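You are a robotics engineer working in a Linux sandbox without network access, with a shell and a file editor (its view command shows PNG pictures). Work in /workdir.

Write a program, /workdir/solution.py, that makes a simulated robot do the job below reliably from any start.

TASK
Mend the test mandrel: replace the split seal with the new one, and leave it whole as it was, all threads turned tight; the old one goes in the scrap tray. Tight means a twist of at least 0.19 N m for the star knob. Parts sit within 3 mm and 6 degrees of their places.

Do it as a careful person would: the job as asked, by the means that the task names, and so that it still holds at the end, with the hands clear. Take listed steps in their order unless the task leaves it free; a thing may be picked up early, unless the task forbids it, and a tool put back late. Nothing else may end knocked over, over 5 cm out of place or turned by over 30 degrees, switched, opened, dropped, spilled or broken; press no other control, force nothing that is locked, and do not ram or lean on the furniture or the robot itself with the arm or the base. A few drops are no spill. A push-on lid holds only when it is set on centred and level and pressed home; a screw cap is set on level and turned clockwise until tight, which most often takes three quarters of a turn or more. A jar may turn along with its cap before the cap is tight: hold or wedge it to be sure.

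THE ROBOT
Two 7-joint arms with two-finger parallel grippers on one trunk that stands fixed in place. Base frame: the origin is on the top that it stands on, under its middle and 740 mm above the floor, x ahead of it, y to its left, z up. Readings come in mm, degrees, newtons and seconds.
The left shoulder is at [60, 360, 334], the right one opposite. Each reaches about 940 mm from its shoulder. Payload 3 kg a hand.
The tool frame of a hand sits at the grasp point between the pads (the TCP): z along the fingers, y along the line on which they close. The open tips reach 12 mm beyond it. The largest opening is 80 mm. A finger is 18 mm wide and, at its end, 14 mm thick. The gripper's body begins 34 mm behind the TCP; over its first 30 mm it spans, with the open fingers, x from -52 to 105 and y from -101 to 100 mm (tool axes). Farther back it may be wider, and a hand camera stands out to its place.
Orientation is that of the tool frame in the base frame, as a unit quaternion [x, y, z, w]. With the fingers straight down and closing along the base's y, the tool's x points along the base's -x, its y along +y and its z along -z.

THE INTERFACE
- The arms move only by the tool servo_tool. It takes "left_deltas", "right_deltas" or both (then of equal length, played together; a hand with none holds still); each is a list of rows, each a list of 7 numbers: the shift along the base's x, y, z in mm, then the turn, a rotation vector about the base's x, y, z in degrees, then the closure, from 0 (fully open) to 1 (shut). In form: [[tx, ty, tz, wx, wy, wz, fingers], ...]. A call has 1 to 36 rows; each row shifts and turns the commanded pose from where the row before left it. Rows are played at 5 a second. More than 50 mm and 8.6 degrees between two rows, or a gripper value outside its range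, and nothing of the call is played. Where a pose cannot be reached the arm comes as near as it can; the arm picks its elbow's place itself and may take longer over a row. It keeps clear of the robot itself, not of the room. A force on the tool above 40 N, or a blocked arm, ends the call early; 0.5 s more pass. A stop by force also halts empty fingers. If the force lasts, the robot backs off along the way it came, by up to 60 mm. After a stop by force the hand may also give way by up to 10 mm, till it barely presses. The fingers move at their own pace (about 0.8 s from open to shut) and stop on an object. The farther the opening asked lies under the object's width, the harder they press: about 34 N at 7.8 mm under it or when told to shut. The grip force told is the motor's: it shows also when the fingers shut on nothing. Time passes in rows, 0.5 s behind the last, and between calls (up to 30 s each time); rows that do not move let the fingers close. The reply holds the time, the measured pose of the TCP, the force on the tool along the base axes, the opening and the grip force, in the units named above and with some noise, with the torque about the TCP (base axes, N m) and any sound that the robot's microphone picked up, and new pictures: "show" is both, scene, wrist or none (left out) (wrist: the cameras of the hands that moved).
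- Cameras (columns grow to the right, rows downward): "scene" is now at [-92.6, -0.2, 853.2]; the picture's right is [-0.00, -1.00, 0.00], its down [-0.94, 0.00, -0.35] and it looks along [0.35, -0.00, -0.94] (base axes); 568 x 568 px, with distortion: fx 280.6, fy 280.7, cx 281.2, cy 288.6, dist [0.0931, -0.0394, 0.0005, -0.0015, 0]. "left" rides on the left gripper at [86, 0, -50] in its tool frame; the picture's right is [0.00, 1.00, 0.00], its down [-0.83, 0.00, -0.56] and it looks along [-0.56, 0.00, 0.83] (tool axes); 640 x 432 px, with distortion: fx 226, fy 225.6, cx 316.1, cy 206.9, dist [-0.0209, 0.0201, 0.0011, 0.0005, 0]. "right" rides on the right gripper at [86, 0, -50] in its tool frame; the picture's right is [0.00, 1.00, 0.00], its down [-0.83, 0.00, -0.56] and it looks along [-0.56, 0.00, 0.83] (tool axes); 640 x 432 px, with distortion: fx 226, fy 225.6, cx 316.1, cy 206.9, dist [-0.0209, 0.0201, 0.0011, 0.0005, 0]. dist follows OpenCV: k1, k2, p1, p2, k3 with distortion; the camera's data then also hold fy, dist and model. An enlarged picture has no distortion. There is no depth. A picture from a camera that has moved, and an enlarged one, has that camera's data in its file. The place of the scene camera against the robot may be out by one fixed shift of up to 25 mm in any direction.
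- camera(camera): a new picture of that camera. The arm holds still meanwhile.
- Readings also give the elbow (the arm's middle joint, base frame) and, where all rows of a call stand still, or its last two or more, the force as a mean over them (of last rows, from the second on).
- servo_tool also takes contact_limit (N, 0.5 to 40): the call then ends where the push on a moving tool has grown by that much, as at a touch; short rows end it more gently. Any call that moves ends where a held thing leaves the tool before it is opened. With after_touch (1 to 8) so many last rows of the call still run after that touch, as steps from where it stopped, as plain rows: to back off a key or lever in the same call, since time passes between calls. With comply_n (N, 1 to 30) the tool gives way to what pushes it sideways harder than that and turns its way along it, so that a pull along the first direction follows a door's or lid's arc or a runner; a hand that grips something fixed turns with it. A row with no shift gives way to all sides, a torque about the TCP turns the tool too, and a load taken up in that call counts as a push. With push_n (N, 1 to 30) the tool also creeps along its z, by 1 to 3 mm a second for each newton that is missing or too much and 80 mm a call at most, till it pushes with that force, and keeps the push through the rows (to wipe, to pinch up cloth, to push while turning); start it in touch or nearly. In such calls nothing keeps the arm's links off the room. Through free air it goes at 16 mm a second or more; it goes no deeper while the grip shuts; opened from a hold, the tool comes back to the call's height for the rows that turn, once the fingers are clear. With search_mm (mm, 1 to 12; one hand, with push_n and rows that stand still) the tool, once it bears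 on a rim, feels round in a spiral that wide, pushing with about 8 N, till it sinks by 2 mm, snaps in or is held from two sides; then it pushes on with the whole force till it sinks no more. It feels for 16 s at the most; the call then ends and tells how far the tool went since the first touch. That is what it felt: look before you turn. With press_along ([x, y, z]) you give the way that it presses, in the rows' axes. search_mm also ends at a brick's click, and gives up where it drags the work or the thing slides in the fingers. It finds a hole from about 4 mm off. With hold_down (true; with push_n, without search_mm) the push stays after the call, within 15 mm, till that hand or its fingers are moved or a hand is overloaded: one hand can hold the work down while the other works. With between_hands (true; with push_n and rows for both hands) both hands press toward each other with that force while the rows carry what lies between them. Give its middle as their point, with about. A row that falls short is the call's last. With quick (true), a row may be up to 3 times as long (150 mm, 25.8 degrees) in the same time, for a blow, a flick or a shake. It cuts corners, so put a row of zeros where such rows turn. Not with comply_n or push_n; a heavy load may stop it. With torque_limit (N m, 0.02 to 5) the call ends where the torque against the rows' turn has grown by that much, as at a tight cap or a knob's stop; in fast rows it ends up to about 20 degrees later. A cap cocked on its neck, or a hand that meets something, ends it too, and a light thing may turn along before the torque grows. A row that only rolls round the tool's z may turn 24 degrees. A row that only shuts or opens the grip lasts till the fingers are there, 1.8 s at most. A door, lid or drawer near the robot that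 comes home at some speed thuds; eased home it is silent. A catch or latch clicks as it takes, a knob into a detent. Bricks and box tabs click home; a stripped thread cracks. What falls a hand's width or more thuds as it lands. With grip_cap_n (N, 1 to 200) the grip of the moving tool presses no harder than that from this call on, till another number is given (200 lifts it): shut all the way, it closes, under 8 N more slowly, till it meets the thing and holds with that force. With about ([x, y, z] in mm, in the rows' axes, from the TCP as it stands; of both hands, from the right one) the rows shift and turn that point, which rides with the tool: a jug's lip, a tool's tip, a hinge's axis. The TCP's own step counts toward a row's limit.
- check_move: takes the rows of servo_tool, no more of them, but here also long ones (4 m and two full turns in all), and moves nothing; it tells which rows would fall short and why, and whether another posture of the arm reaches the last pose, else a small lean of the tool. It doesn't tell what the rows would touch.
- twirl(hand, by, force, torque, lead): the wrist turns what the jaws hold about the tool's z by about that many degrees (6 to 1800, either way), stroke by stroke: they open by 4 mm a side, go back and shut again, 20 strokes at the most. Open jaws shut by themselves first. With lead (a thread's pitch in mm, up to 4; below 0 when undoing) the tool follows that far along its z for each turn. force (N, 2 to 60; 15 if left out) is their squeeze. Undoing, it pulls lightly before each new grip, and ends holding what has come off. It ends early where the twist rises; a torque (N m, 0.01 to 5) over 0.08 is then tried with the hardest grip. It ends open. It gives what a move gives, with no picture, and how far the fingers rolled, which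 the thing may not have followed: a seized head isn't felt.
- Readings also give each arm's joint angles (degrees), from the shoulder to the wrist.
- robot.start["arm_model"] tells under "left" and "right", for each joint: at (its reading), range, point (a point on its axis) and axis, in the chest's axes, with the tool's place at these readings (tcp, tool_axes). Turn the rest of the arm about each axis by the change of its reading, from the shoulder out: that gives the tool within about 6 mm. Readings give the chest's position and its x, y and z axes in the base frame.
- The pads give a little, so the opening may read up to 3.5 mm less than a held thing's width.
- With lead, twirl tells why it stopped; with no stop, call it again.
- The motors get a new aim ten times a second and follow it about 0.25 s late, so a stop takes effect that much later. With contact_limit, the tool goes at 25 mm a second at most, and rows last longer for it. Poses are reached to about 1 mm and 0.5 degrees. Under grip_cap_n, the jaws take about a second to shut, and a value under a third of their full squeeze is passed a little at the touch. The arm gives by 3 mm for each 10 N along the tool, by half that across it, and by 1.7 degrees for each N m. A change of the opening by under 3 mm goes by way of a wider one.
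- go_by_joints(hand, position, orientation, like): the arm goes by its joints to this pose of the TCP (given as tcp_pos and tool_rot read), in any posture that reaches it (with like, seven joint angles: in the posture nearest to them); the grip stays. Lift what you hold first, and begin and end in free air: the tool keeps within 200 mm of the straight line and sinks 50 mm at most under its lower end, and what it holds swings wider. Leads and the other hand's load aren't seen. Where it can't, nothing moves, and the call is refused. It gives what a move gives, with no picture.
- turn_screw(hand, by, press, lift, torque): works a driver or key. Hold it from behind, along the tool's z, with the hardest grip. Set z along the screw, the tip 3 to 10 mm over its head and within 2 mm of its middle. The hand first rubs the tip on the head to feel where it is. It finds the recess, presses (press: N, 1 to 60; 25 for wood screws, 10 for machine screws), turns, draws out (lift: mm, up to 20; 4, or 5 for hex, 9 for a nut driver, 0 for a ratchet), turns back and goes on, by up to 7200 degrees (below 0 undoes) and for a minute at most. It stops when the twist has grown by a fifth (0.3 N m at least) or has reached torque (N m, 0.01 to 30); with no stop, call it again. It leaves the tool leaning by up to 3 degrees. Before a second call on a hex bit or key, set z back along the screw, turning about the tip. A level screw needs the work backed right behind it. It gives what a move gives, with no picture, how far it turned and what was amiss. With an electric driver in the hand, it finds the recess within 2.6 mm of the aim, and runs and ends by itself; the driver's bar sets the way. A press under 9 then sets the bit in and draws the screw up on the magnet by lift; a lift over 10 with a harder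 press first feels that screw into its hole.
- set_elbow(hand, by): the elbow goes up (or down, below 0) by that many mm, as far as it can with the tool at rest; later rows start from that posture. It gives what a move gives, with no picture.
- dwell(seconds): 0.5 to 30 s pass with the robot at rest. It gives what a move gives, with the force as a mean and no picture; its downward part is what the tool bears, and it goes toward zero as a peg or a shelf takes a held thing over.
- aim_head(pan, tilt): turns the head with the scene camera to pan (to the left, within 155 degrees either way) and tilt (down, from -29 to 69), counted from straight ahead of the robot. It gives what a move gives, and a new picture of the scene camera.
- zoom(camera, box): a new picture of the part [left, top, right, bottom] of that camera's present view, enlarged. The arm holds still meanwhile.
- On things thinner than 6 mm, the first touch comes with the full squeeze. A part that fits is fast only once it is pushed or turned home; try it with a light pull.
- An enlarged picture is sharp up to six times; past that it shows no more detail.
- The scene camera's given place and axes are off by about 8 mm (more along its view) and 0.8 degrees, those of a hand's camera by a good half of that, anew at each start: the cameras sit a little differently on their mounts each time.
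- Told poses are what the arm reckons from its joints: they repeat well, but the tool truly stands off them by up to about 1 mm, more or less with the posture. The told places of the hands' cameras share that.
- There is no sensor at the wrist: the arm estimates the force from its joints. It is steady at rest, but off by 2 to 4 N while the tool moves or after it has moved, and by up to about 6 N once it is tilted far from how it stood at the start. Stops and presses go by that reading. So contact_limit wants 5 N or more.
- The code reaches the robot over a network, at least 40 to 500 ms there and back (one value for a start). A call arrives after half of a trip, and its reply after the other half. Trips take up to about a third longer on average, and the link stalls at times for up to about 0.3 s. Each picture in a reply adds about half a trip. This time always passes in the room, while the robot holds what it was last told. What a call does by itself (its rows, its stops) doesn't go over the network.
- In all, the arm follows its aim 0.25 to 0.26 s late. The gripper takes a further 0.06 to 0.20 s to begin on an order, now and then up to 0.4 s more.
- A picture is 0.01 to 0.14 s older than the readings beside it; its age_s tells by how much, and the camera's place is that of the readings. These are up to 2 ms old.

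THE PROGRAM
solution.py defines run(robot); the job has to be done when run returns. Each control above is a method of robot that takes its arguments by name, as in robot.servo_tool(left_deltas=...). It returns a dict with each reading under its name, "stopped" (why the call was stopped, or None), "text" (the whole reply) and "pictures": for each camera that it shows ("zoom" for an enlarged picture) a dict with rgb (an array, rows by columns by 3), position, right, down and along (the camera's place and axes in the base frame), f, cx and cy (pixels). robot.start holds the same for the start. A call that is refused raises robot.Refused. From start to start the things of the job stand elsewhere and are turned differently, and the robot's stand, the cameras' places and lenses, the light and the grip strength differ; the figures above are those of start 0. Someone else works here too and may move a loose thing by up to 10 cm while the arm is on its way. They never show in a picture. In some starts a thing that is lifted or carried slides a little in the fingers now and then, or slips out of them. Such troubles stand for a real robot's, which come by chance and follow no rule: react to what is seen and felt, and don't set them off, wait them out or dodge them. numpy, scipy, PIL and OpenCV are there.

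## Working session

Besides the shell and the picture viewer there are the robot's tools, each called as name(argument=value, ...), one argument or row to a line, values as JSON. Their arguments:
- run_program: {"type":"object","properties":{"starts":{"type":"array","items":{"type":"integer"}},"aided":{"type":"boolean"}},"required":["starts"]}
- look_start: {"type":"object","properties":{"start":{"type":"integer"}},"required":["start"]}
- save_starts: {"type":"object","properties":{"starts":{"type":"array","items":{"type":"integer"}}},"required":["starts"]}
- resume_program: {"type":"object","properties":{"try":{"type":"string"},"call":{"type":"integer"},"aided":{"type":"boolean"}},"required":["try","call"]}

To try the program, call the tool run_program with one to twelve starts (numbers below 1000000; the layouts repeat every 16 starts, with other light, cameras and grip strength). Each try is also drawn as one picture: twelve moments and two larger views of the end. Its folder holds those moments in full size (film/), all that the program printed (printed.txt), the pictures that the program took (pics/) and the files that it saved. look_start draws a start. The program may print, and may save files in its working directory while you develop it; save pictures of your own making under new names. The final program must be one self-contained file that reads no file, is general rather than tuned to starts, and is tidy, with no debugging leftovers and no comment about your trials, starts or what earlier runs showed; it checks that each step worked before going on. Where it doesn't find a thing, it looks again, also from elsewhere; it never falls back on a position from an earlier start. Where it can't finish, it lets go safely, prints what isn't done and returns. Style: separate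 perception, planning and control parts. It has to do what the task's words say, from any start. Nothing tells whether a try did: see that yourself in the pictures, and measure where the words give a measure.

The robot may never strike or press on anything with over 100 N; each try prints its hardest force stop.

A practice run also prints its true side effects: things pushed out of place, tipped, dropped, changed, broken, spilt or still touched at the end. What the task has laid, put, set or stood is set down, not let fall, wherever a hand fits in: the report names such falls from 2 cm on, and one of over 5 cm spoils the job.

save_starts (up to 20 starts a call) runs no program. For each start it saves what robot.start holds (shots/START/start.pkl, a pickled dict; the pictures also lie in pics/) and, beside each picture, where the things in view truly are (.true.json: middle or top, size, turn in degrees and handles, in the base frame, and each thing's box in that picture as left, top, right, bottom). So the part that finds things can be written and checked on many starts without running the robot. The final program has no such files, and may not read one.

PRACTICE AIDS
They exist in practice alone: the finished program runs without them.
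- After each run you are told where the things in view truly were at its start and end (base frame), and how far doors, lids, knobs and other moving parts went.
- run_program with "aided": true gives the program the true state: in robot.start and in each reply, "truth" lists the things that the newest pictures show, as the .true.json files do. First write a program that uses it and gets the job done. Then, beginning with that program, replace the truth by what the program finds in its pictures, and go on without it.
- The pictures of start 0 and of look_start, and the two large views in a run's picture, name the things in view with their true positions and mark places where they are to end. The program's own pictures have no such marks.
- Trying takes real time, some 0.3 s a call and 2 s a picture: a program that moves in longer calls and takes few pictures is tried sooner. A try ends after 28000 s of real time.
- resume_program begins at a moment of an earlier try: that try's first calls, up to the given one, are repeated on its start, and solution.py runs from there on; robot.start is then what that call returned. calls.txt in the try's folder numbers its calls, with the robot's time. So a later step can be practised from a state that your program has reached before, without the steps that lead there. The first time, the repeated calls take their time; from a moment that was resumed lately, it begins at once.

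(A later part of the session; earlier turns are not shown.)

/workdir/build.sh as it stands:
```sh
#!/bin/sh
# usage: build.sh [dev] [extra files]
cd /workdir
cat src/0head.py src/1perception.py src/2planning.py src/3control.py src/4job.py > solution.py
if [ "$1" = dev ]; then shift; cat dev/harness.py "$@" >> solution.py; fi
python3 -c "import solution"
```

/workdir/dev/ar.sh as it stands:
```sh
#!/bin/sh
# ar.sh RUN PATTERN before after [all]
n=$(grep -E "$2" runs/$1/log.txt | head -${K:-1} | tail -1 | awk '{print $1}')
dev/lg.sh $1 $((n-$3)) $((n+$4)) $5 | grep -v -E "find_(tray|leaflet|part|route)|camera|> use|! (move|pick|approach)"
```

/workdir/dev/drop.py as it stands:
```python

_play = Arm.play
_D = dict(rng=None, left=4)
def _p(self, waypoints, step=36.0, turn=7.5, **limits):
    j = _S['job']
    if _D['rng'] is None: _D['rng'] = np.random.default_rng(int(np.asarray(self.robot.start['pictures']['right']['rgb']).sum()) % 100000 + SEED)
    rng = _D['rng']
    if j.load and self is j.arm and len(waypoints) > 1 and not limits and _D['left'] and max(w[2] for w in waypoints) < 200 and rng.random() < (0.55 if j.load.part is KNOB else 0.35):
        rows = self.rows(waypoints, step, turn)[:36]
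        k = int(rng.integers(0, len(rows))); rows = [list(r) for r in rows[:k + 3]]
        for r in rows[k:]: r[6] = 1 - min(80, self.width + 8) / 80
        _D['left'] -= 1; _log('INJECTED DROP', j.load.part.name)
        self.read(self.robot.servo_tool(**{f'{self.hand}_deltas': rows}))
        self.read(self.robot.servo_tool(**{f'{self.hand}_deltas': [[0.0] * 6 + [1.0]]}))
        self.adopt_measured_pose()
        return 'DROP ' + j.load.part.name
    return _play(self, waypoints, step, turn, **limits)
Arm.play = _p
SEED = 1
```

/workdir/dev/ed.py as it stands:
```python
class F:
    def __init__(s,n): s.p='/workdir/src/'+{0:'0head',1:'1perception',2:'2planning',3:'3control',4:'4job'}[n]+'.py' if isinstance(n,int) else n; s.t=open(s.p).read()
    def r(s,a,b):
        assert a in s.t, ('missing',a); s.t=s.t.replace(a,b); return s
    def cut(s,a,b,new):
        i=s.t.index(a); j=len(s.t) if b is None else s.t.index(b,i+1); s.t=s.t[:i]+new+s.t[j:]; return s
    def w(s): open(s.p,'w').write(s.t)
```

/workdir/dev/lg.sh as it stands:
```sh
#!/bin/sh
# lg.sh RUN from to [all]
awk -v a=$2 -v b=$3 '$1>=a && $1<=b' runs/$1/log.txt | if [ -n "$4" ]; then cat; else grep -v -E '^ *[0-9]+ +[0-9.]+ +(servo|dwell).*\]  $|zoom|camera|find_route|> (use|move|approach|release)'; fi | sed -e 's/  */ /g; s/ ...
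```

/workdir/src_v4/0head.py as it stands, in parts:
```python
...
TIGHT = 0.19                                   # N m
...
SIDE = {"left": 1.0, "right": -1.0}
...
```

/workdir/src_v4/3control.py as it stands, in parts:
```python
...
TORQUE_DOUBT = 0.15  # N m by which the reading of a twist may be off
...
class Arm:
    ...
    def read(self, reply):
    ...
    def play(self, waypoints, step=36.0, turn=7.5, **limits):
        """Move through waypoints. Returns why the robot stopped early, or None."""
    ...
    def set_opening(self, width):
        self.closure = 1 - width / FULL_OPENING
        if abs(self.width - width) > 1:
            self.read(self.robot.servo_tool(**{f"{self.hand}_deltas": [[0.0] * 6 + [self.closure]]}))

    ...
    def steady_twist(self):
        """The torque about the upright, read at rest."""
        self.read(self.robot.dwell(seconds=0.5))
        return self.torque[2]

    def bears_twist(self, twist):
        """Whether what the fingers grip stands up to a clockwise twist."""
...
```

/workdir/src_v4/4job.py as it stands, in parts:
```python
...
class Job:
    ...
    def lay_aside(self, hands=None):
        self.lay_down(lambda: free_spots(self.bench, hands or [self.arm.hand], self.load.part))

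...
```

```bash
cd /workdir && python3 - <<'E'
exec(open('dev/ed.py').read())
F(3).r('''        """Whether what the fingers grip stands up to a clockwise twist."""
        slack = self.steady_twist()
        for _ in range(8):
            self.play([self.pose - [0, 0, 0, 1.2, 0]])
            if (self.torque[2] + self.steady_twist()) / 2 - slack > twist + TORQUE_DOUBT:
                return True
''','''        """Shut the fingers, and tell whether what they grip stands up to a clockwise twist."""
        slack = self.steady_twist()
        self.set_opening(0.0)
        for _ in range(10):
            self.play([self.pose - [0, 0, 0, 0.9, 0]])
            if (self.torque[2] + self.steady_twist()) / 2 - slack > twist + TORQUE_DOUBT:
                return self.holding
''').w()
F(4).r('''                arm.set_opening(0.0)
                if arm.holding and arm.bears_twist(TIGHT):''','''                if arm.bears_twist(TIGHT):''').w()
E
export W=170; for k in 1 3; do K=$k dev/ar.sh 029_start109 "did not come along" 10 0 all | sed 's/ q \[[^]]*\]//' | grep -v zoom | head -9; echo; done;  dev/ar.sh 029_start103 "did not come along" 10 0 all | sed 's/ q \[[^]]*\]//' | grep -v zoom | head -9; dev/lg.sh 029_start103 168 182 all | sed 's/ q \[[^]]*\]//' | grep -v -E "zoom|find_"
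```

```text
 185 546.8 servo r 3 [302.3 29.3 57.8] [138.3 -0.3 -0. ] F [-0.6 -0.1 1.6] Tz -0.12 w 80.0 0.0 
 186 546.8 = fit_lying (pressure ring) (<[301.5 30. 7. ] tilt 0.0 head -11>, 1.00) 
 186 546.8 = approach (pressure ring, function, 53.00) [301.5 30. 14.4 138.2 0. ] 
 187 549.0 servo r 1 [302.5 29.9 56.8] [138.3 -0.3 -0. ] F [0.1 -0.1 0.8] Tz 0.01 w 52.9 0.0 
 188 550.4 servo r 2 [302.1 29.4 39. ] [138.3 -0.3 -0. ] F [0.2 -0.5 0.4] Tz 0.07 w 52.9 0.0 
 189 551.5 servo r 1 [301.6 30.2 39.3] [138.3 -0.3 -0. ] F [0.8 -0.1 1. ] Tz -0.06 w 52.9 0.0 
 190 554.0 servo r 8 {'cl': 8} [301.6 30.1 15.1] [138.2 -0.3 -0. ] F [0.8 -1.1 0.4] Tz 0.1 w 52.9 0.1 
 191 555.9 servo r 1 [301.5 30.2 15.3] [138.3 -0.3 -0. ] F [0.4 -0.8 0.8] Tz 0.15 w 44.2 32.0 
 192 558.4 servo r 9 {'cl': 22} [301.8 30.1 46. ] [138.2 -0.1 -0.1] F [0.3 -0.5 1.4] Tz 0.0 w 0.0 22.3 stopped in row 8 (right hand): the held

 227 627.4 = fit_lying (pressure ring) (<[301.9 30.2 7. ] tilt 0.0 head -15>, 1.00) 
 227 627.4 = approach (pressure ring, function, 53.00) [301.9 30.2 14.4 138.2 0. ] 
 228 629.5 servo r 1 [301. 29. 56.] [137.8 0.1 -0. ] F [0.5 -0.3 -0.2] Tz -0.01 w 52.9 0.1 
 229 631.0 servo r 2 [300.5 28.6 38. ] [137.8 0.1 -0. ] F [-0.4 -0.8 0.1] Tz -0.05 w 52.9 0.0 
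 230 632.1 servo r 1 [302.6 30.1 38.3] [137.8 0.1 -0. ] F [0. -0.3 -0.6] Tz 0.01 w 52.9 0.0 
 231 633.3 servo r 1 [302.5 30. 38.3] [137.8 0.1 -0. ] F [0. -0.3 -0.2] Tz 0.0 w 52.9 0.0 
 232 636.0 servo r 9 {'cl': 8} [301.9 29.9 14.3] [137.8 0.1 -0. ] F [0.4 0. 0.5] Tz 0.03 w 52.9 0.0 
 233 637.8 servo r 1 [301.9 29.8 14.2] [137.8 0.1 -0. ] F [0.8 -0.8 0.8] Tz 0.08 w 44.2 32.0 
 234 641.1 servo r 9 {'cl': 22} [301.7 29.7 56.1] [137.8 0.1 -0. ] F [0. 0.1 0.1] Tz -0.07 w 0.0 23.8 stopped in row 9 (right hand): the held 

 270 464.5 servo l 3 [100.3 -194.4 55.8] [-140.8 0. -0.4] F [-0.3 1.5 1.7] Tz 0.22 w 80.0 0.1 
 271 464.5 = fit_lying (pressure ring) (<[98.2 -194.5 7. ] tilt 0.0 head 2>, 0.83) 
 271 464.5 = approach (pressure ring, function, 53.00) [98.2 -194.5 14.4 -140.9 0. ] 
 272 467.3 servo l 1 [100.7 -194. 55.7] [-140.7 -0.5 -0.2] F [0.5 1.4 0.9] Tz 0.29 w 53.0 0.1 
 273 468.4 servo l 2 [99.4 -195.6 37.3] [-140.7 -0.5 -0.2] F [0.1 -0.1 0.4] Tz 0.31 w 53.0 0.0 
 274 469.3 servo l 1 [98.3 -194.9 37.1] [-140.7 -0.5 -0.2] F [0.9 -0.4 0.6] Tz 0.27 w 53.0 0.1 
 275 471.6 servo l 8 {'cl': 8} [98.2 -194.6 13.7] [-140.7 -0.5 -0.2] F [0.8 0.2 1.2] Tz 0.29 w 53.0 0.1 
 276 473.2 servo l 1 [98.1 -194.6 13.8] [-140.7 -0.5 -0.2] F [1. 0.6 1.1] Tz 0.26 w 45.3 44.4 
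 277 476.5 servo l 9 {'cl': 22} [98.4 -194.9 55.6] [-140.7 -0.5 -0.2] F [0. -0.1 0.3] Tz 0.1 w 0.0 33.1 stopped in row 9 (left hand): the held
 168 379.8 servo l 9 [106.4 -168.9 143.7] [-90. -17.6 -0.2] F [0.6 1.1 0.9] Tz 0.34 w 80.0 0.0 
 169 379.8 camera {'camera': 'left'}
 170 383.9 servo l 3 [105.7 -194.6 64. ] [-90.1 -17.7 -0.2] F [0.5 0.7 1.9] Tz 0.26 w 80.0 0.0 
 171 383.9 = fit_lying (pressure ring) (<[124.5 -196.1 7.1] tilt 0.0 head 0>, 1.00) 
 171 383.9 = approach (pressure ring, function, 25.00) [105. -195.8 24. -90. -18. ] 
 172 385.5 servo l 1 [105.8 -194.7 64.3] [-90.1 -17.7 -0.2] F [0. 0.8 1.6] Tz 0.26 w 25.4 0.0 
 173 386.6 servo l 2 [104.9 -196.1 47. ] [-90.1 -17.7 -0.2] F [0.1 -0.3 0.9] Tz 0.09 w 25.4 0.0 
 174 388.9 servo l 8 {'cl': 8} [104.8 -196.7 24.8] [-90.1 -17.8 0.1] F [-0.4 0.2 5.9] Tz 0.18 w 25.1 0.1 
 175 390.1 servo l 1 [104.5 -197.6 25.6] [-90.3 -18.3 0.3] F [-1.8 0.4 5.9] Tz 0.1 w 11.5 44.9 
 176 393.2 servo l 12 {'cl': 12} [80.7 -196. 26.3] [-90.1 -18.1 0.3] F [-0.1 2.5 6.6] Tz 0.12 w 11.2 44.7 
 177 394.7 servo l 1 [80.6 -196. 26.3] [-90.2 -18.1 0.4] F [0. 0.7 1.5] Tz 0.09 w 25.1 0.0 
 178 396.2 servo l 4 [80.9 -195.5 65.6] [-89.9 -17.9 -0.2] F [0.2 -0.6 -0.9] Tz 0.15 w 25.4 0.0 
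 179 397.7 servo l 1 [80.9 -195.5 65.2] [-89.9 -17.7 -0. ] F [0.4 -0.5 -0.4] Tz 0.14 w 80.0 0.1 
 180 397.7 = fit_lying (pressure ring) (<[97.7 -194.9 7. ] tilt 0.0 head 9>, 1.00) 
 180 397.7 > approach (pressure ring, function, 53.00)
 181 397.7 check left hand would fall short: row 1, 2, 5 (row 1: the arm would meet the robot's body; short by 81.0 mm and 0.0 degrees; no clear posture reaches the last 
 182 397.7 check left hand would fall short: row 1, 2, 7 (row 1: the arm would meet the robot's body; short by 81.0 mm and 0.0 degrees; no clear posture reaches the last 
```

```bash
cd /workdir && python3 - <<'E'
exec(open('dev/ed.py').read())
F(4).r('''            except NoWay:
                self.lay_aside(list(SIDE))''','''            except NoWay:
                if self.load is None:
                    raise
                self.lay_aside(list(SIDE))''').w()
E
sed -i 's/^SEED = .*/SEED = 2/' dev/drop.py; ./build.sh dev dev/drop.py
```

```text
(no output)
```

run_program(
  starts=[32,33,34,35,36,37,39,40,41,42,43,47],
  aided=true,
)

```text
start 32: the program ran to its end; ended at 431 s after 146 calls; force stops 0; side effects: none; picture: runs/030_start32/film.png
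truly, at the start (base frame, mm): distance sleeve middle [195.0, 80.0, 45.0], turned -90.0 degrees; backing ring middle [195.0, 80.0, 60.0], turned -90.0 degrees; seal middle [67.0, 168.0, 8.0], turned 25.0 degrees; pressure ring middle [195.0, 80.0, 88.0], turned -90.0 degrees; star knob middle [195.0, 80.0, 109.0], turned -90.0 degrees; split seal middle [195.0, 80.0, 73.0], turned -90.0 degrees; scrap top [195.0, -170.0, 4.0], turned -90.0 degrees; mandrel leaflet middle [396.0, -28.0, 133.0], turned -92.0 degrees; seal tray middle [205.0, 320.0, 11.0], turned -90.0 degrees
truly, at the end (base frame, mm): distance sleeve middle [195.0, 80.0, 45.0], turned -90.0 degrees; backing ring middle [195.0, 80.0, 60.0], turned -90.0 degrees; seal middle [67.0, 168.0, 8.0], turned 25.0 degrees; pressure ring middle [294.0, 173.0, 7.0], turned 127.0 degrees; star knob middle [321.0, 262.0, 13.0], turned -131.0 degrees; split seal middle [195.0, 80.0, 73.0], turned -90.0 degrees; scrap top [195.0, -170.0, 4.0], turned -90.0 degrees; seal tray middle [205.0, 320.0, 11.0], turned -90.0 degrees; mandrel leaflet middle [426.0, -27.0, 133.0], turned -98.0 degrees; scrap tray middle [195.0, -170.0, 11.0], turned -90.0 degrees
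Trouble: the right hand finds no way to its goal.
Trouble: the right hand finds no way to its goal.
Trouble: the right hand finds no way to its goal.
Trouble: the right hand finds no way to its goal.
Trouble: the right hand finds no way to its goal.
Trouble: the right hand finds no way to its goal.
Trouble: the right hand finds no way to its goal.
Trouble: the right hand finds no way to its goal.
Trouble: the right hand finds no way to its goal.
Trouble: the right hand finds no way to its goal.
Not done: take off the pressure ring; lay the split seal in the scrap tray; fit the new seal; refit the pressure ring; screw the star knob on tight; see that the split seal still lies in the scrap tray.
calls 146 t 430.5 real 376

start 33: the program ran to its end; ended at 1285 s after 596 calls; force stops 0; side effects: none; picture: runs/030_start33/film.png
truly, at the start (base frame, mm): distance sleeve middle [195.0, 80.0, 45.0], turned -90.0 degrees; backing ring middle [195.0, 80.0, 60.0], turned -90.0 degrees; pressure ring middle [195.0, 80.0, 88.0], turned -90.0 degrees; star knob middle [195.0, 80.0, 109.0], turned -90.0 degrees; split seal middle [195.0, 80.0, 73.0], turned -90.0 degrees; scrap top [195.0, -170.0, 4.0], turned -90.0 degrees; mandrel leaflet middle [447.0, 11.0, 133.0], turned -98.0 degrees; seal tray middle [205.0, 320.0, 11.0], turned -90.0 degrees
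truly, at the end (base frame, mm): distance sleeve middle [195.0, 80.0, 45.0], turned -90.0 degrees; backing ring middle [195.0, 80.0, 60.0], turned -91.0 degrees; seal middle [195.0, 80.0, 73.0], turned 51.0 degrees; pressure ring middle [195.0, 80.0, 88.0], turned -95.0 degrees; star knob middle [195.0, 80.0, 108.0], turned -102.0 degrees; split seal middle [195.0, -170.0, 12.0], turned -107.0 degrees; scrap top [195.0, -170.0, 4.0], turned -90.0 degrees; mandrel leaflet middle [447.0, 11.0, 133.0], turned -98.0 degrees; scrap tray middle [195.0, -170.0, 11.0], turned -90.0 degrees
Trouble: the right arm was stopped: DROP star knob.
Trouble: the right arm was stopped: DROP new seal.
Trouble: the right arm was stopped: DROP star knob.
Trouble: the left arm was stopped: DROP star knob.
Trouble: no hand gets the star knob to its place.
The mandrel is mended.
calls 596 t 1283.7 real 1032

start 34: the program ran to its end; ended at 728 s after 216 calls; force stops 0; side effects: none; picture: runs/030_start34/film.png
truly, at the start (base frame, mm): distance sleeve middle [195.0, 80.0, 45.0], turned -90.0 degrees; seal middle [334.0, 93.0, 8.0], turned -50.0 degrees; pressure ring middle [195.0, 80.0, 88.0], turned -90.0 degrees; star knob middle [195.0, 80.0, 109.0], turned -90.0 degrees; split seal middle [195.0, 80.0, 73.0], turned -90.0 degrees; scrap top [195.0, -170.0, 4.0], turned -90.0 degrees; mandrel leaflet middle [502.0, 197.0, 133.0], turned -94.0 degrees
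truly, at the end (base frame, mm): distance sleeve middle [195.0, 80.0, 45.0], turned -90.0 degrees; seal middle [195.0, 80.0, 73.0], turned 100.0 degrees; pressure ring middle [195.0, 80.0, 88.0], turned -90.0 degrees; star knob middle [195.0, 80.0, 108.0], turned 62.0 degrees; split seal middle [198.0, -169.0, 12.0], turned -107.0 degrees; scrap top [195.0, -170.0, 4.0], turned -90.0 degrees; scrap tray middle [195.0, -170.0, 11.0], turned -90.0 degrees
The mandrel is mended.
calls 216 t 727.2 real 529

start 35: the program ran to its end; ended at 1282 s after 580 calls; force stops 0; side effects: none; picture: runs/030_start35/film.png
truly, at the start (base frame, mm): seal middle [298.0, 136.0, 8.0], turned 179.0 degrees; pressure ring middle [195.0, 80.0, 88.0], turned -90.0 degrees; star knob middle [195.0, 80.0, 109.0], turned -90.0 degrees; split seal middle [195.0, 80.0, 73.0], turned -90.0 degrees; scrap top [195.0, -170.0, 4.0], turned -90.0 degrees; mandrel leaflet middle [475.0, 93.0, 133.0], turned -81.0 degrees; seal tray middle [205.0, 320.0, 11.0], turned -90.0 degrees
truly, at the end (base frame, mm): seal middle [195.0, 80.0, 73.0], turned -57.0 degrees; pressure ring middle [195.0, 80.0, 88.0], turned -83.0 degrees; star knob middle [195.0, 80.0, 109.0], turned 102.0 degrees; split seal middle [194.0, -169.0, 12.0], turned -108.0 degrees; scrap top [195.0, -170.0, 4.0], turned -90.0 degrees; mandrel leaflet middle [475.0, 93.0, 133.0], turned -81.0 degrees; scrap tray middle [195.0, -170.0, 11.0], turned -90.0 degrees
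Trouble: the right arm was stopped: DROP star knob.
Trouble: the right arm was stopped: DROP star knob.
Trouble: the pressure ring did not come along.
Trouble: the left arm was stopped: DROP split seal.
Trouble: the right arm was stopped: DROP star knob.
Trouble: the star knob has left the fingers.
Trouble: the star knob is not where it was.
The mandrel is mended.
calls 580 t 1281.0 real 1026

start 36: the program ran to its end; ended at 795 s after 264 calls; force stops 0; side effects: none; picture: runs/030_start36/film.png
truly, at the start (base frame, mm): distance sleeve middle [195.0, 180.0, 45.0], turned -90.0 degrees; backing ring middle [195.0, 180.0, 60.0], turned -90.0 degrees; seal middle [51.0, 179.0, 8.0], turned 92.0 degrees; pressure ring middle [195.0, 180.0, 88.0], turned -90.0 degrees; star knob middle [195.0, 180.0, 109.0], turned -90.0 degrees; split seal middle [195.0, 180.0, 73.0], turned -90.0 degrees; scrap top [195.0, -70.0, 4.0], turned -90.0 degrees; mandrel leaflet middle [471.0, 143.0, 133.0], turned -102.0 degrees; seal tray middle [205.0, 420.0, 11.0], turned -90.0 degrees
truly, at the end (base frame, mm): distance sleeve middle [195.0, 180.0, 45.0], turned -90.0 degrees; backing ring middle [195.0, 180.0, 60.0], turned -90.0 degrees; seal middle [195.0, 180.0, 73.0], turned 87.0 degrees; pressure ring middle [195.0, 180.0, 88.0], turned 135.0 degrees; star knob middle [195.0, 180.0, 108.0], turned -174.0 degrees; split seal middle [197.0, -101.0, 12.0], turned -87.0 degrees; scrap top [195.0, -70.0, 4.0], turned -90.0 degrees; scrap tray middle [195.0, -70.0, 11.0], turned -90.0 degrees; mandrel leaflet middle [471.0, 143.0, 133.0], turned -102.0 degrees
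Trouble: the right arm was stopped: DROP pressure ring.
Trouble: the right arm was stopped: DROP star knob.
Trouble: the split seal is not where it was.
The mandrel is mended.
calls 264 t 794.3 real 599

start 37: the program ran to its end; ended at 959 s after 397 calls; force stops 0; side effects: none; picture: runs/030_start37/film.png
truly, at the start (base frame, mm): seal middle [317.0, 205.0, 8.0], turned 48.0 degrees; pressure ring middle [195.0, 80.0, 88.0], turned -90.0 degrees; star knob middle [195.0, 80.0, 109.0], turned -90.0 degrees; split seal middle [195.0, 80.0, 73.0], turned -90.0 degrees; scrap top [195.0, -170.0, 4.0], turned -90.0 degrees; mandrel leaflet middle [481.0, 138.0, 133.0], turned -90.0 degrees; seal tray middle [205.0, 320.0, 11.0], turned -90.0 degrees
truly, at the end (base frame, mm): distance sleeve middle [195.0, 80.0, 45.0], turned -90.0 degrees; backing ring middle [195.0, 80.0, 60.0], turned -90.0 degrees; seal middle [195.0, 80.0, 73.0], turned 167.0 degrees; pressure ring middle [195.0, 80.0, 88.0], turned -90.0 degrees; star knob middle [195.0, 80.0, 109.0], turned -53.0 degrees; split seal middle [194.0, -171.0, 12.0], turned -83.0 degrees; scrap top [195.0, -170.0, 4.0], turned -90.0 degrees; mandrel leaflet middle [481.0, 138.0, 133.0], turned -90.0 degrees; scrap tray middle [195.0, -170.0, 11.0], turned -90.0 degrees
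Trouble: the left arm was stopped: DROP split seal.
Trouble: the fingers met something on their way down.
Trouble: the right arm was stopped: DROP star knob.
Trouble: the right arm was stopped: DROP star knob.
Trouble: the right arm was stopped: DROP star knob.
The mandrel is mended.
calls 397 t 957.5 real 772

start 39: the program ran to its end; ended at 1004 s after 371 calls; force stops 0; side effects: none; picture: runs/030_start39/film.png
truly, at the start (base frame, mm): seal middle [84.0, 198.0, 8.0], turned -152.0 degrees; pressure ring middle [195.0, 80.0, 88.0], turned -90.0 degrees; star knob middle [195.0, 80.0, 109.0], turned -90.0 degrees; split seal middle [195.0, 80.0, 73.0], turned -90.0 degrees; scrap top [195.0, -170.0, 4.0], turned -90.0 degrees; mandrel leaflet middle [431.0, 105.0, 133.0], turned -79.0 degrees; seal tray middle [205.0, 320.0, 11.0], turned -90.0 degrees
truly, at the end (base frame, mm): distance sleeve middle [195.0, 80.0, 45.0], turned -90.0 degrees; backing ring middle [195.0, 80.0, 60.0], turned -90.0 degrees; seal middle [195.0, 80.0, 73.0], turned -111.0 degrees; pressure ring middle [195.0, 80.0, 88.0], turned -90.0 degrees; star knob middle [195.0, 80.0, 109.0], turned -85.0 degrees; split seal middle [195.0, -179.0, 12.0], turned -17.0 degrees; scrap top [194.0, -179.0, 4.0], turned -89.0 degrees; mandrel leaflet middle [431.0, 105.0, 133.0], turned -79.0 degrees; scrap tray middle [194.0, -179.0, 11.0], turned -89.0 degrees
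Trouble: the right arm was stopped: DROP star knob.
Trouble: the right arm was stopped: DROP star knob.
Trouble: the right arm was stopped: DROP star knob.
Trouble: the left arm was stopped: DROP split seal.
The mandrel is mended.
calls 371 t 1002.5 real 813

start 40: the program ran to its end; ended at 969 s after 455 calls; force stops 0; side effects: none; picture: runs/030_start40/film.png
truly, at the start (base frame, mm): distance sleeve middle [195.0, -20.0, 45.0], turned -90.0 degrees; backing ring middle [195.0, -20.0, 60.0], turned -90.0 degrees; seal middle [177.0, 173.0, 12.0], turned 152.0 degrees; pressure ring middle [195.0, -20.0, 88.0], turned -90.0 degrees; star knob middle [195.0, -20.0, 109.0], turned -90.0 degrees; split seal middle [195.0, -20.0, 73.0], turned -90.0 degrees; mandrel leaflet middle [465.0, 21.0, 133.0], turned -86.0 degrees; scrap tray middle [195.0, -270.0, 11.0], turned -90.0 degrees
truly, at the end (base frame, mm): distance sleeve middle [195.0, -20.0, 45.0], turned -90.0 degrees; backing ring middle [195.0, -20.0, 60.0], turned -90.0 degrees; seal middle [176.0, 173.0, 12.0], turned 152.0 degrees; pressure ring middle [195.0, -20.0, 88.0], turned -90.0 degrees; star knob middle [633.0, 518.0, 23.0], turned -54.0 degrees; split seal middle [195.0, -20.0, 73.0], turned -90.0 degrees; scrap top [195.0, -270.0, 4.0], turned -90.0 degrees; mandrel leaflet middle [465.0, 21.0, 133.0], turned -86.0 degrees
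Trouble: the right arm was stopped: DROP star knob.
Trouble: the star knob is nowhere to be seen.
Trouble: the star knob is nowhere to be seen.
Trouble: the star knob is nowhere to be seen.
Trouble: the star knob is nowhere to be seen.
Trouble: the star knob is nowhere to be seen.
Trouble: the star knob is nowhere to be seen.
Trouble: the star knob is nowhere to be seen.
Trouble: the star knob is nowhere to be seen.
Trouble: the star knob is nowhere to be seen.
Not done: take off the star knob; take off the pressure ring; lay the split seal in the scrap tray; fit the new seal; refit the pressure ring; screw the star knob on tight; see that the split seal still lies in the scrap tray.
calls 455 t 969.4 real 1019

start 41: the program ran to its end; ended at 860 s after 289 calls; force stops 0; side effects: none; picture: runs/030_start41/film.png
truly, at the start (base frame, mm): seal middle [304.0, 133.0, 8.0], turned 94.0 degrees; pressure ring middle [195.0, 80.0, 88.0], turned -90.0 degrees; star knob middle [195.0, 80.0, 109.0], turned -90.0 degrees; split seal middle [195.0, 80.0, 73.0], turned -90.0 degrees; scrap top [195.0, -170.0, 4.0], turned -90.0 degrees; mandrel leaflet middle [466.0, 185.0, 133.0], turned -93.0 degrees
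truly, at the end (base frame, mm): seal middle [195.0, 80.0, 73.0], turned -137.0 degrees; pressure ring middle [195.0, 80.0, 88.0], turned -90.0 degrees; star knob middle [195.0, 80.0, 109.0], turned -83.0 degrees; split seal middle [197.0, -170.0, 12.0], turned -109.0 degrees; scrap top [195.0, -170.0, 4.0], turned -90.0 degrees; scrap tray middle [195.0, -170.0, 11.0], turned -90.0 degrees; mandrel leaflet middle [466.0, 185.0, 133.0], turned -93.0 degrees
Trouble: the right arm was stopped: DROP star knob.
Trouble: the left arm was stopped: DROP split seal.
Trouble: the right arm was stopped: DROP star knob.
The mandrel is mended.
calls 289 t 858.3 real 658

start 42: the program ran to its end; ended at 1076 s after 419 calls; force stops 2, the hardest at 40 N; side effects: tm split seal was dropped, not set down; picture: runs/030_start42/film.png
truly, at the start (base frame, mm): seal middle [240.0, 307.0, 12.0], turned -93.0 degrees; pressure ring middle [195.0, 30.0, 88.0], turned -90.0 degrees; star knob middle [195.0, 30.0, 109.0], turned -90.0 degrees; split seal middle [195.0, 30.0, 73.0], turned -90.0 degrees; scrap top [195.0, -220.0, 4.0], turned -90.0 degrees; mandrel leaflet middle [393.0, -37.0, 133.0], turned -90.0 degrees; seal tray middle [266.0, 290.0, 11.0], turned -117.0 degrees
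truly, at the end (base frame, mm): distance sleeve middle [195.0, 30.0, 45.0], turned -90.0 degrees; backing ring middle [195.0, 30.0, 60.0], turned -90.0 degrees; seal middle [195.0, 30.0, 73.0], turned -112.0 degrees; pressure ring middle [195.0, 30.0, 88.0], turned -90.0 degrees; star knob middle [195.0, 30.0, 108.0], turned 115.0 degrees; split seal middle [192.0, -220.0, 12.0], turned 76.0 degrees; scrap top [195.0, -219.0, 4.0], turned -90.0 degrees; mandrel leaflet middle [393.0, -37.0, 133.0], turned -90.0 degrees; scrap tray middle [195.0, -219.0, 11.0], turned -90.0 degrees
Trouble: the right arm was stopped: DROP star knob.
Trouble: the left arm was stopped: DROP split seal.
Trouble: the left arm was stopped: DROP split seal.
Trouble: the left arm was stopped: DROP split seal.
The mandrel is mended.
calls 419 t 1074.6 real 814

start 43: the program ran to its end; ended at 762 s after 234 calls; force stops 0; side effects: none; picture: runs/030_start43/film.png
truly, at the start (base frame, mm): seal middle [81.0, 184.0, 12.0], turned -112.0 degrees; pressure ring middle [195.0, -20.0, 88.0], turned -90.0 degrees; star knob middle [195.0, -20.0, 109.0], turned -90.0 degrees; split seal middle [195.0, -20.0, 73.0], turned -90.0 degrees; scrap top [195.0, -270.0, 4.0], turned -90.0 degrees; mandrel leaflet middle [453.0, -133.0, 133.0], turned -101.0 degrees
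truly, at the end (base frame, mm): seal middle [195.0, -20.0, 73.0], turned -39.0 degrees; pressure ring middle [195.0, -20.0, 88.0], turned -90.0 degrees; star knob middle [195.0, -20.0, 109.0], turned -116.0 degrees; split seal middle [197.0, -269.0, 12.0], turned -112.0 degrees; scrap top [195.0, -270.0, 4.0], turned -90.0 degrees; mandrel leaflet middle [453.0, -133.0, 133.0], turned -101.0 degrees
The mandrel is mended.
calls 234 t 760.4 real 550

start 47: the program ran to its end; ended at 888 s after 300 calls; force stops 0; side effects: none; picture: runs/030_start47/film.png
truly, at the start (base frame, mm): seal middle [98.0, 189.0, 8.0], turned 22.0 degrees; pressure ring middle [195.0, 80.0, 88.0], turned -90.0 degrees; star knob middle [195.0, 80.0, 109.0], turned -90.0 degrees; split seal middle [195.0, 80.0, 73.0], turned -90.0 degrees; scrap top [195.0, -170.0, 4.0], turned -90.0 degrees; mandrel leaflet middle [462.0, 86.0, 133.0], turned -93.0 degrees; seal tray middle [205.0, 320.0, 11.0], turned -90.0 degrees
truly, at the end (base frame, mm): seal middle [195.0, 80.0, 73.0], turned 138.0 degrees; pressure ring middle [195.0, 80.0, 88.0], turned -87.0 degrees; star knob middle [195.0, 80.0, 108.0], turned -55.0 degrees; split seal middle [194.0, -169.0, 12.0], turned -109.0 degrees; scrap top [195.0, -170.0, 4.0], turned -90.0 degrees; mandrel leaflet middle [462.0, 86.0, 133.0], turned -93.0 degrees; scrap tray middle [195.0, -170.0, 11.0], turned -90.0 degrees
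Trouble: the right arm was stopped: DROP pressure ring.
Trouble: the right arm was stopped: DROP new seal.
Trouble: the pressure ring is not where it was.
The mandrel is mended.
calls 300 t 886.2 real 698
```

```bash
cd /workdir && ls && ls runs | tail -30 && wc -l src/*
```

```text
build.sh
dev
mont.py
pics
runs
shots
solution.py
src
src_v1
src_v2
src_v3
src_v4
start0
028_start2
028_start30
028_start4
028_start5
028_start8
028_start9
029_start100
029_start101
029_start102
029_start103
029_start104
029_start105
029_start106
029_start107
029_start108
029_start109
029_start110
029_start111
030_start32
030_start33
030_start34
030_start35
030_start36
030_start37
030_start39
030_start40
030_start41
030_start42
030_start43
030_start47
  248 src/0head.py
  530 src/1perception.py
  370 src/2planning.py
  206 src/3control.py
  480 src/4job.py
 1834 total
```

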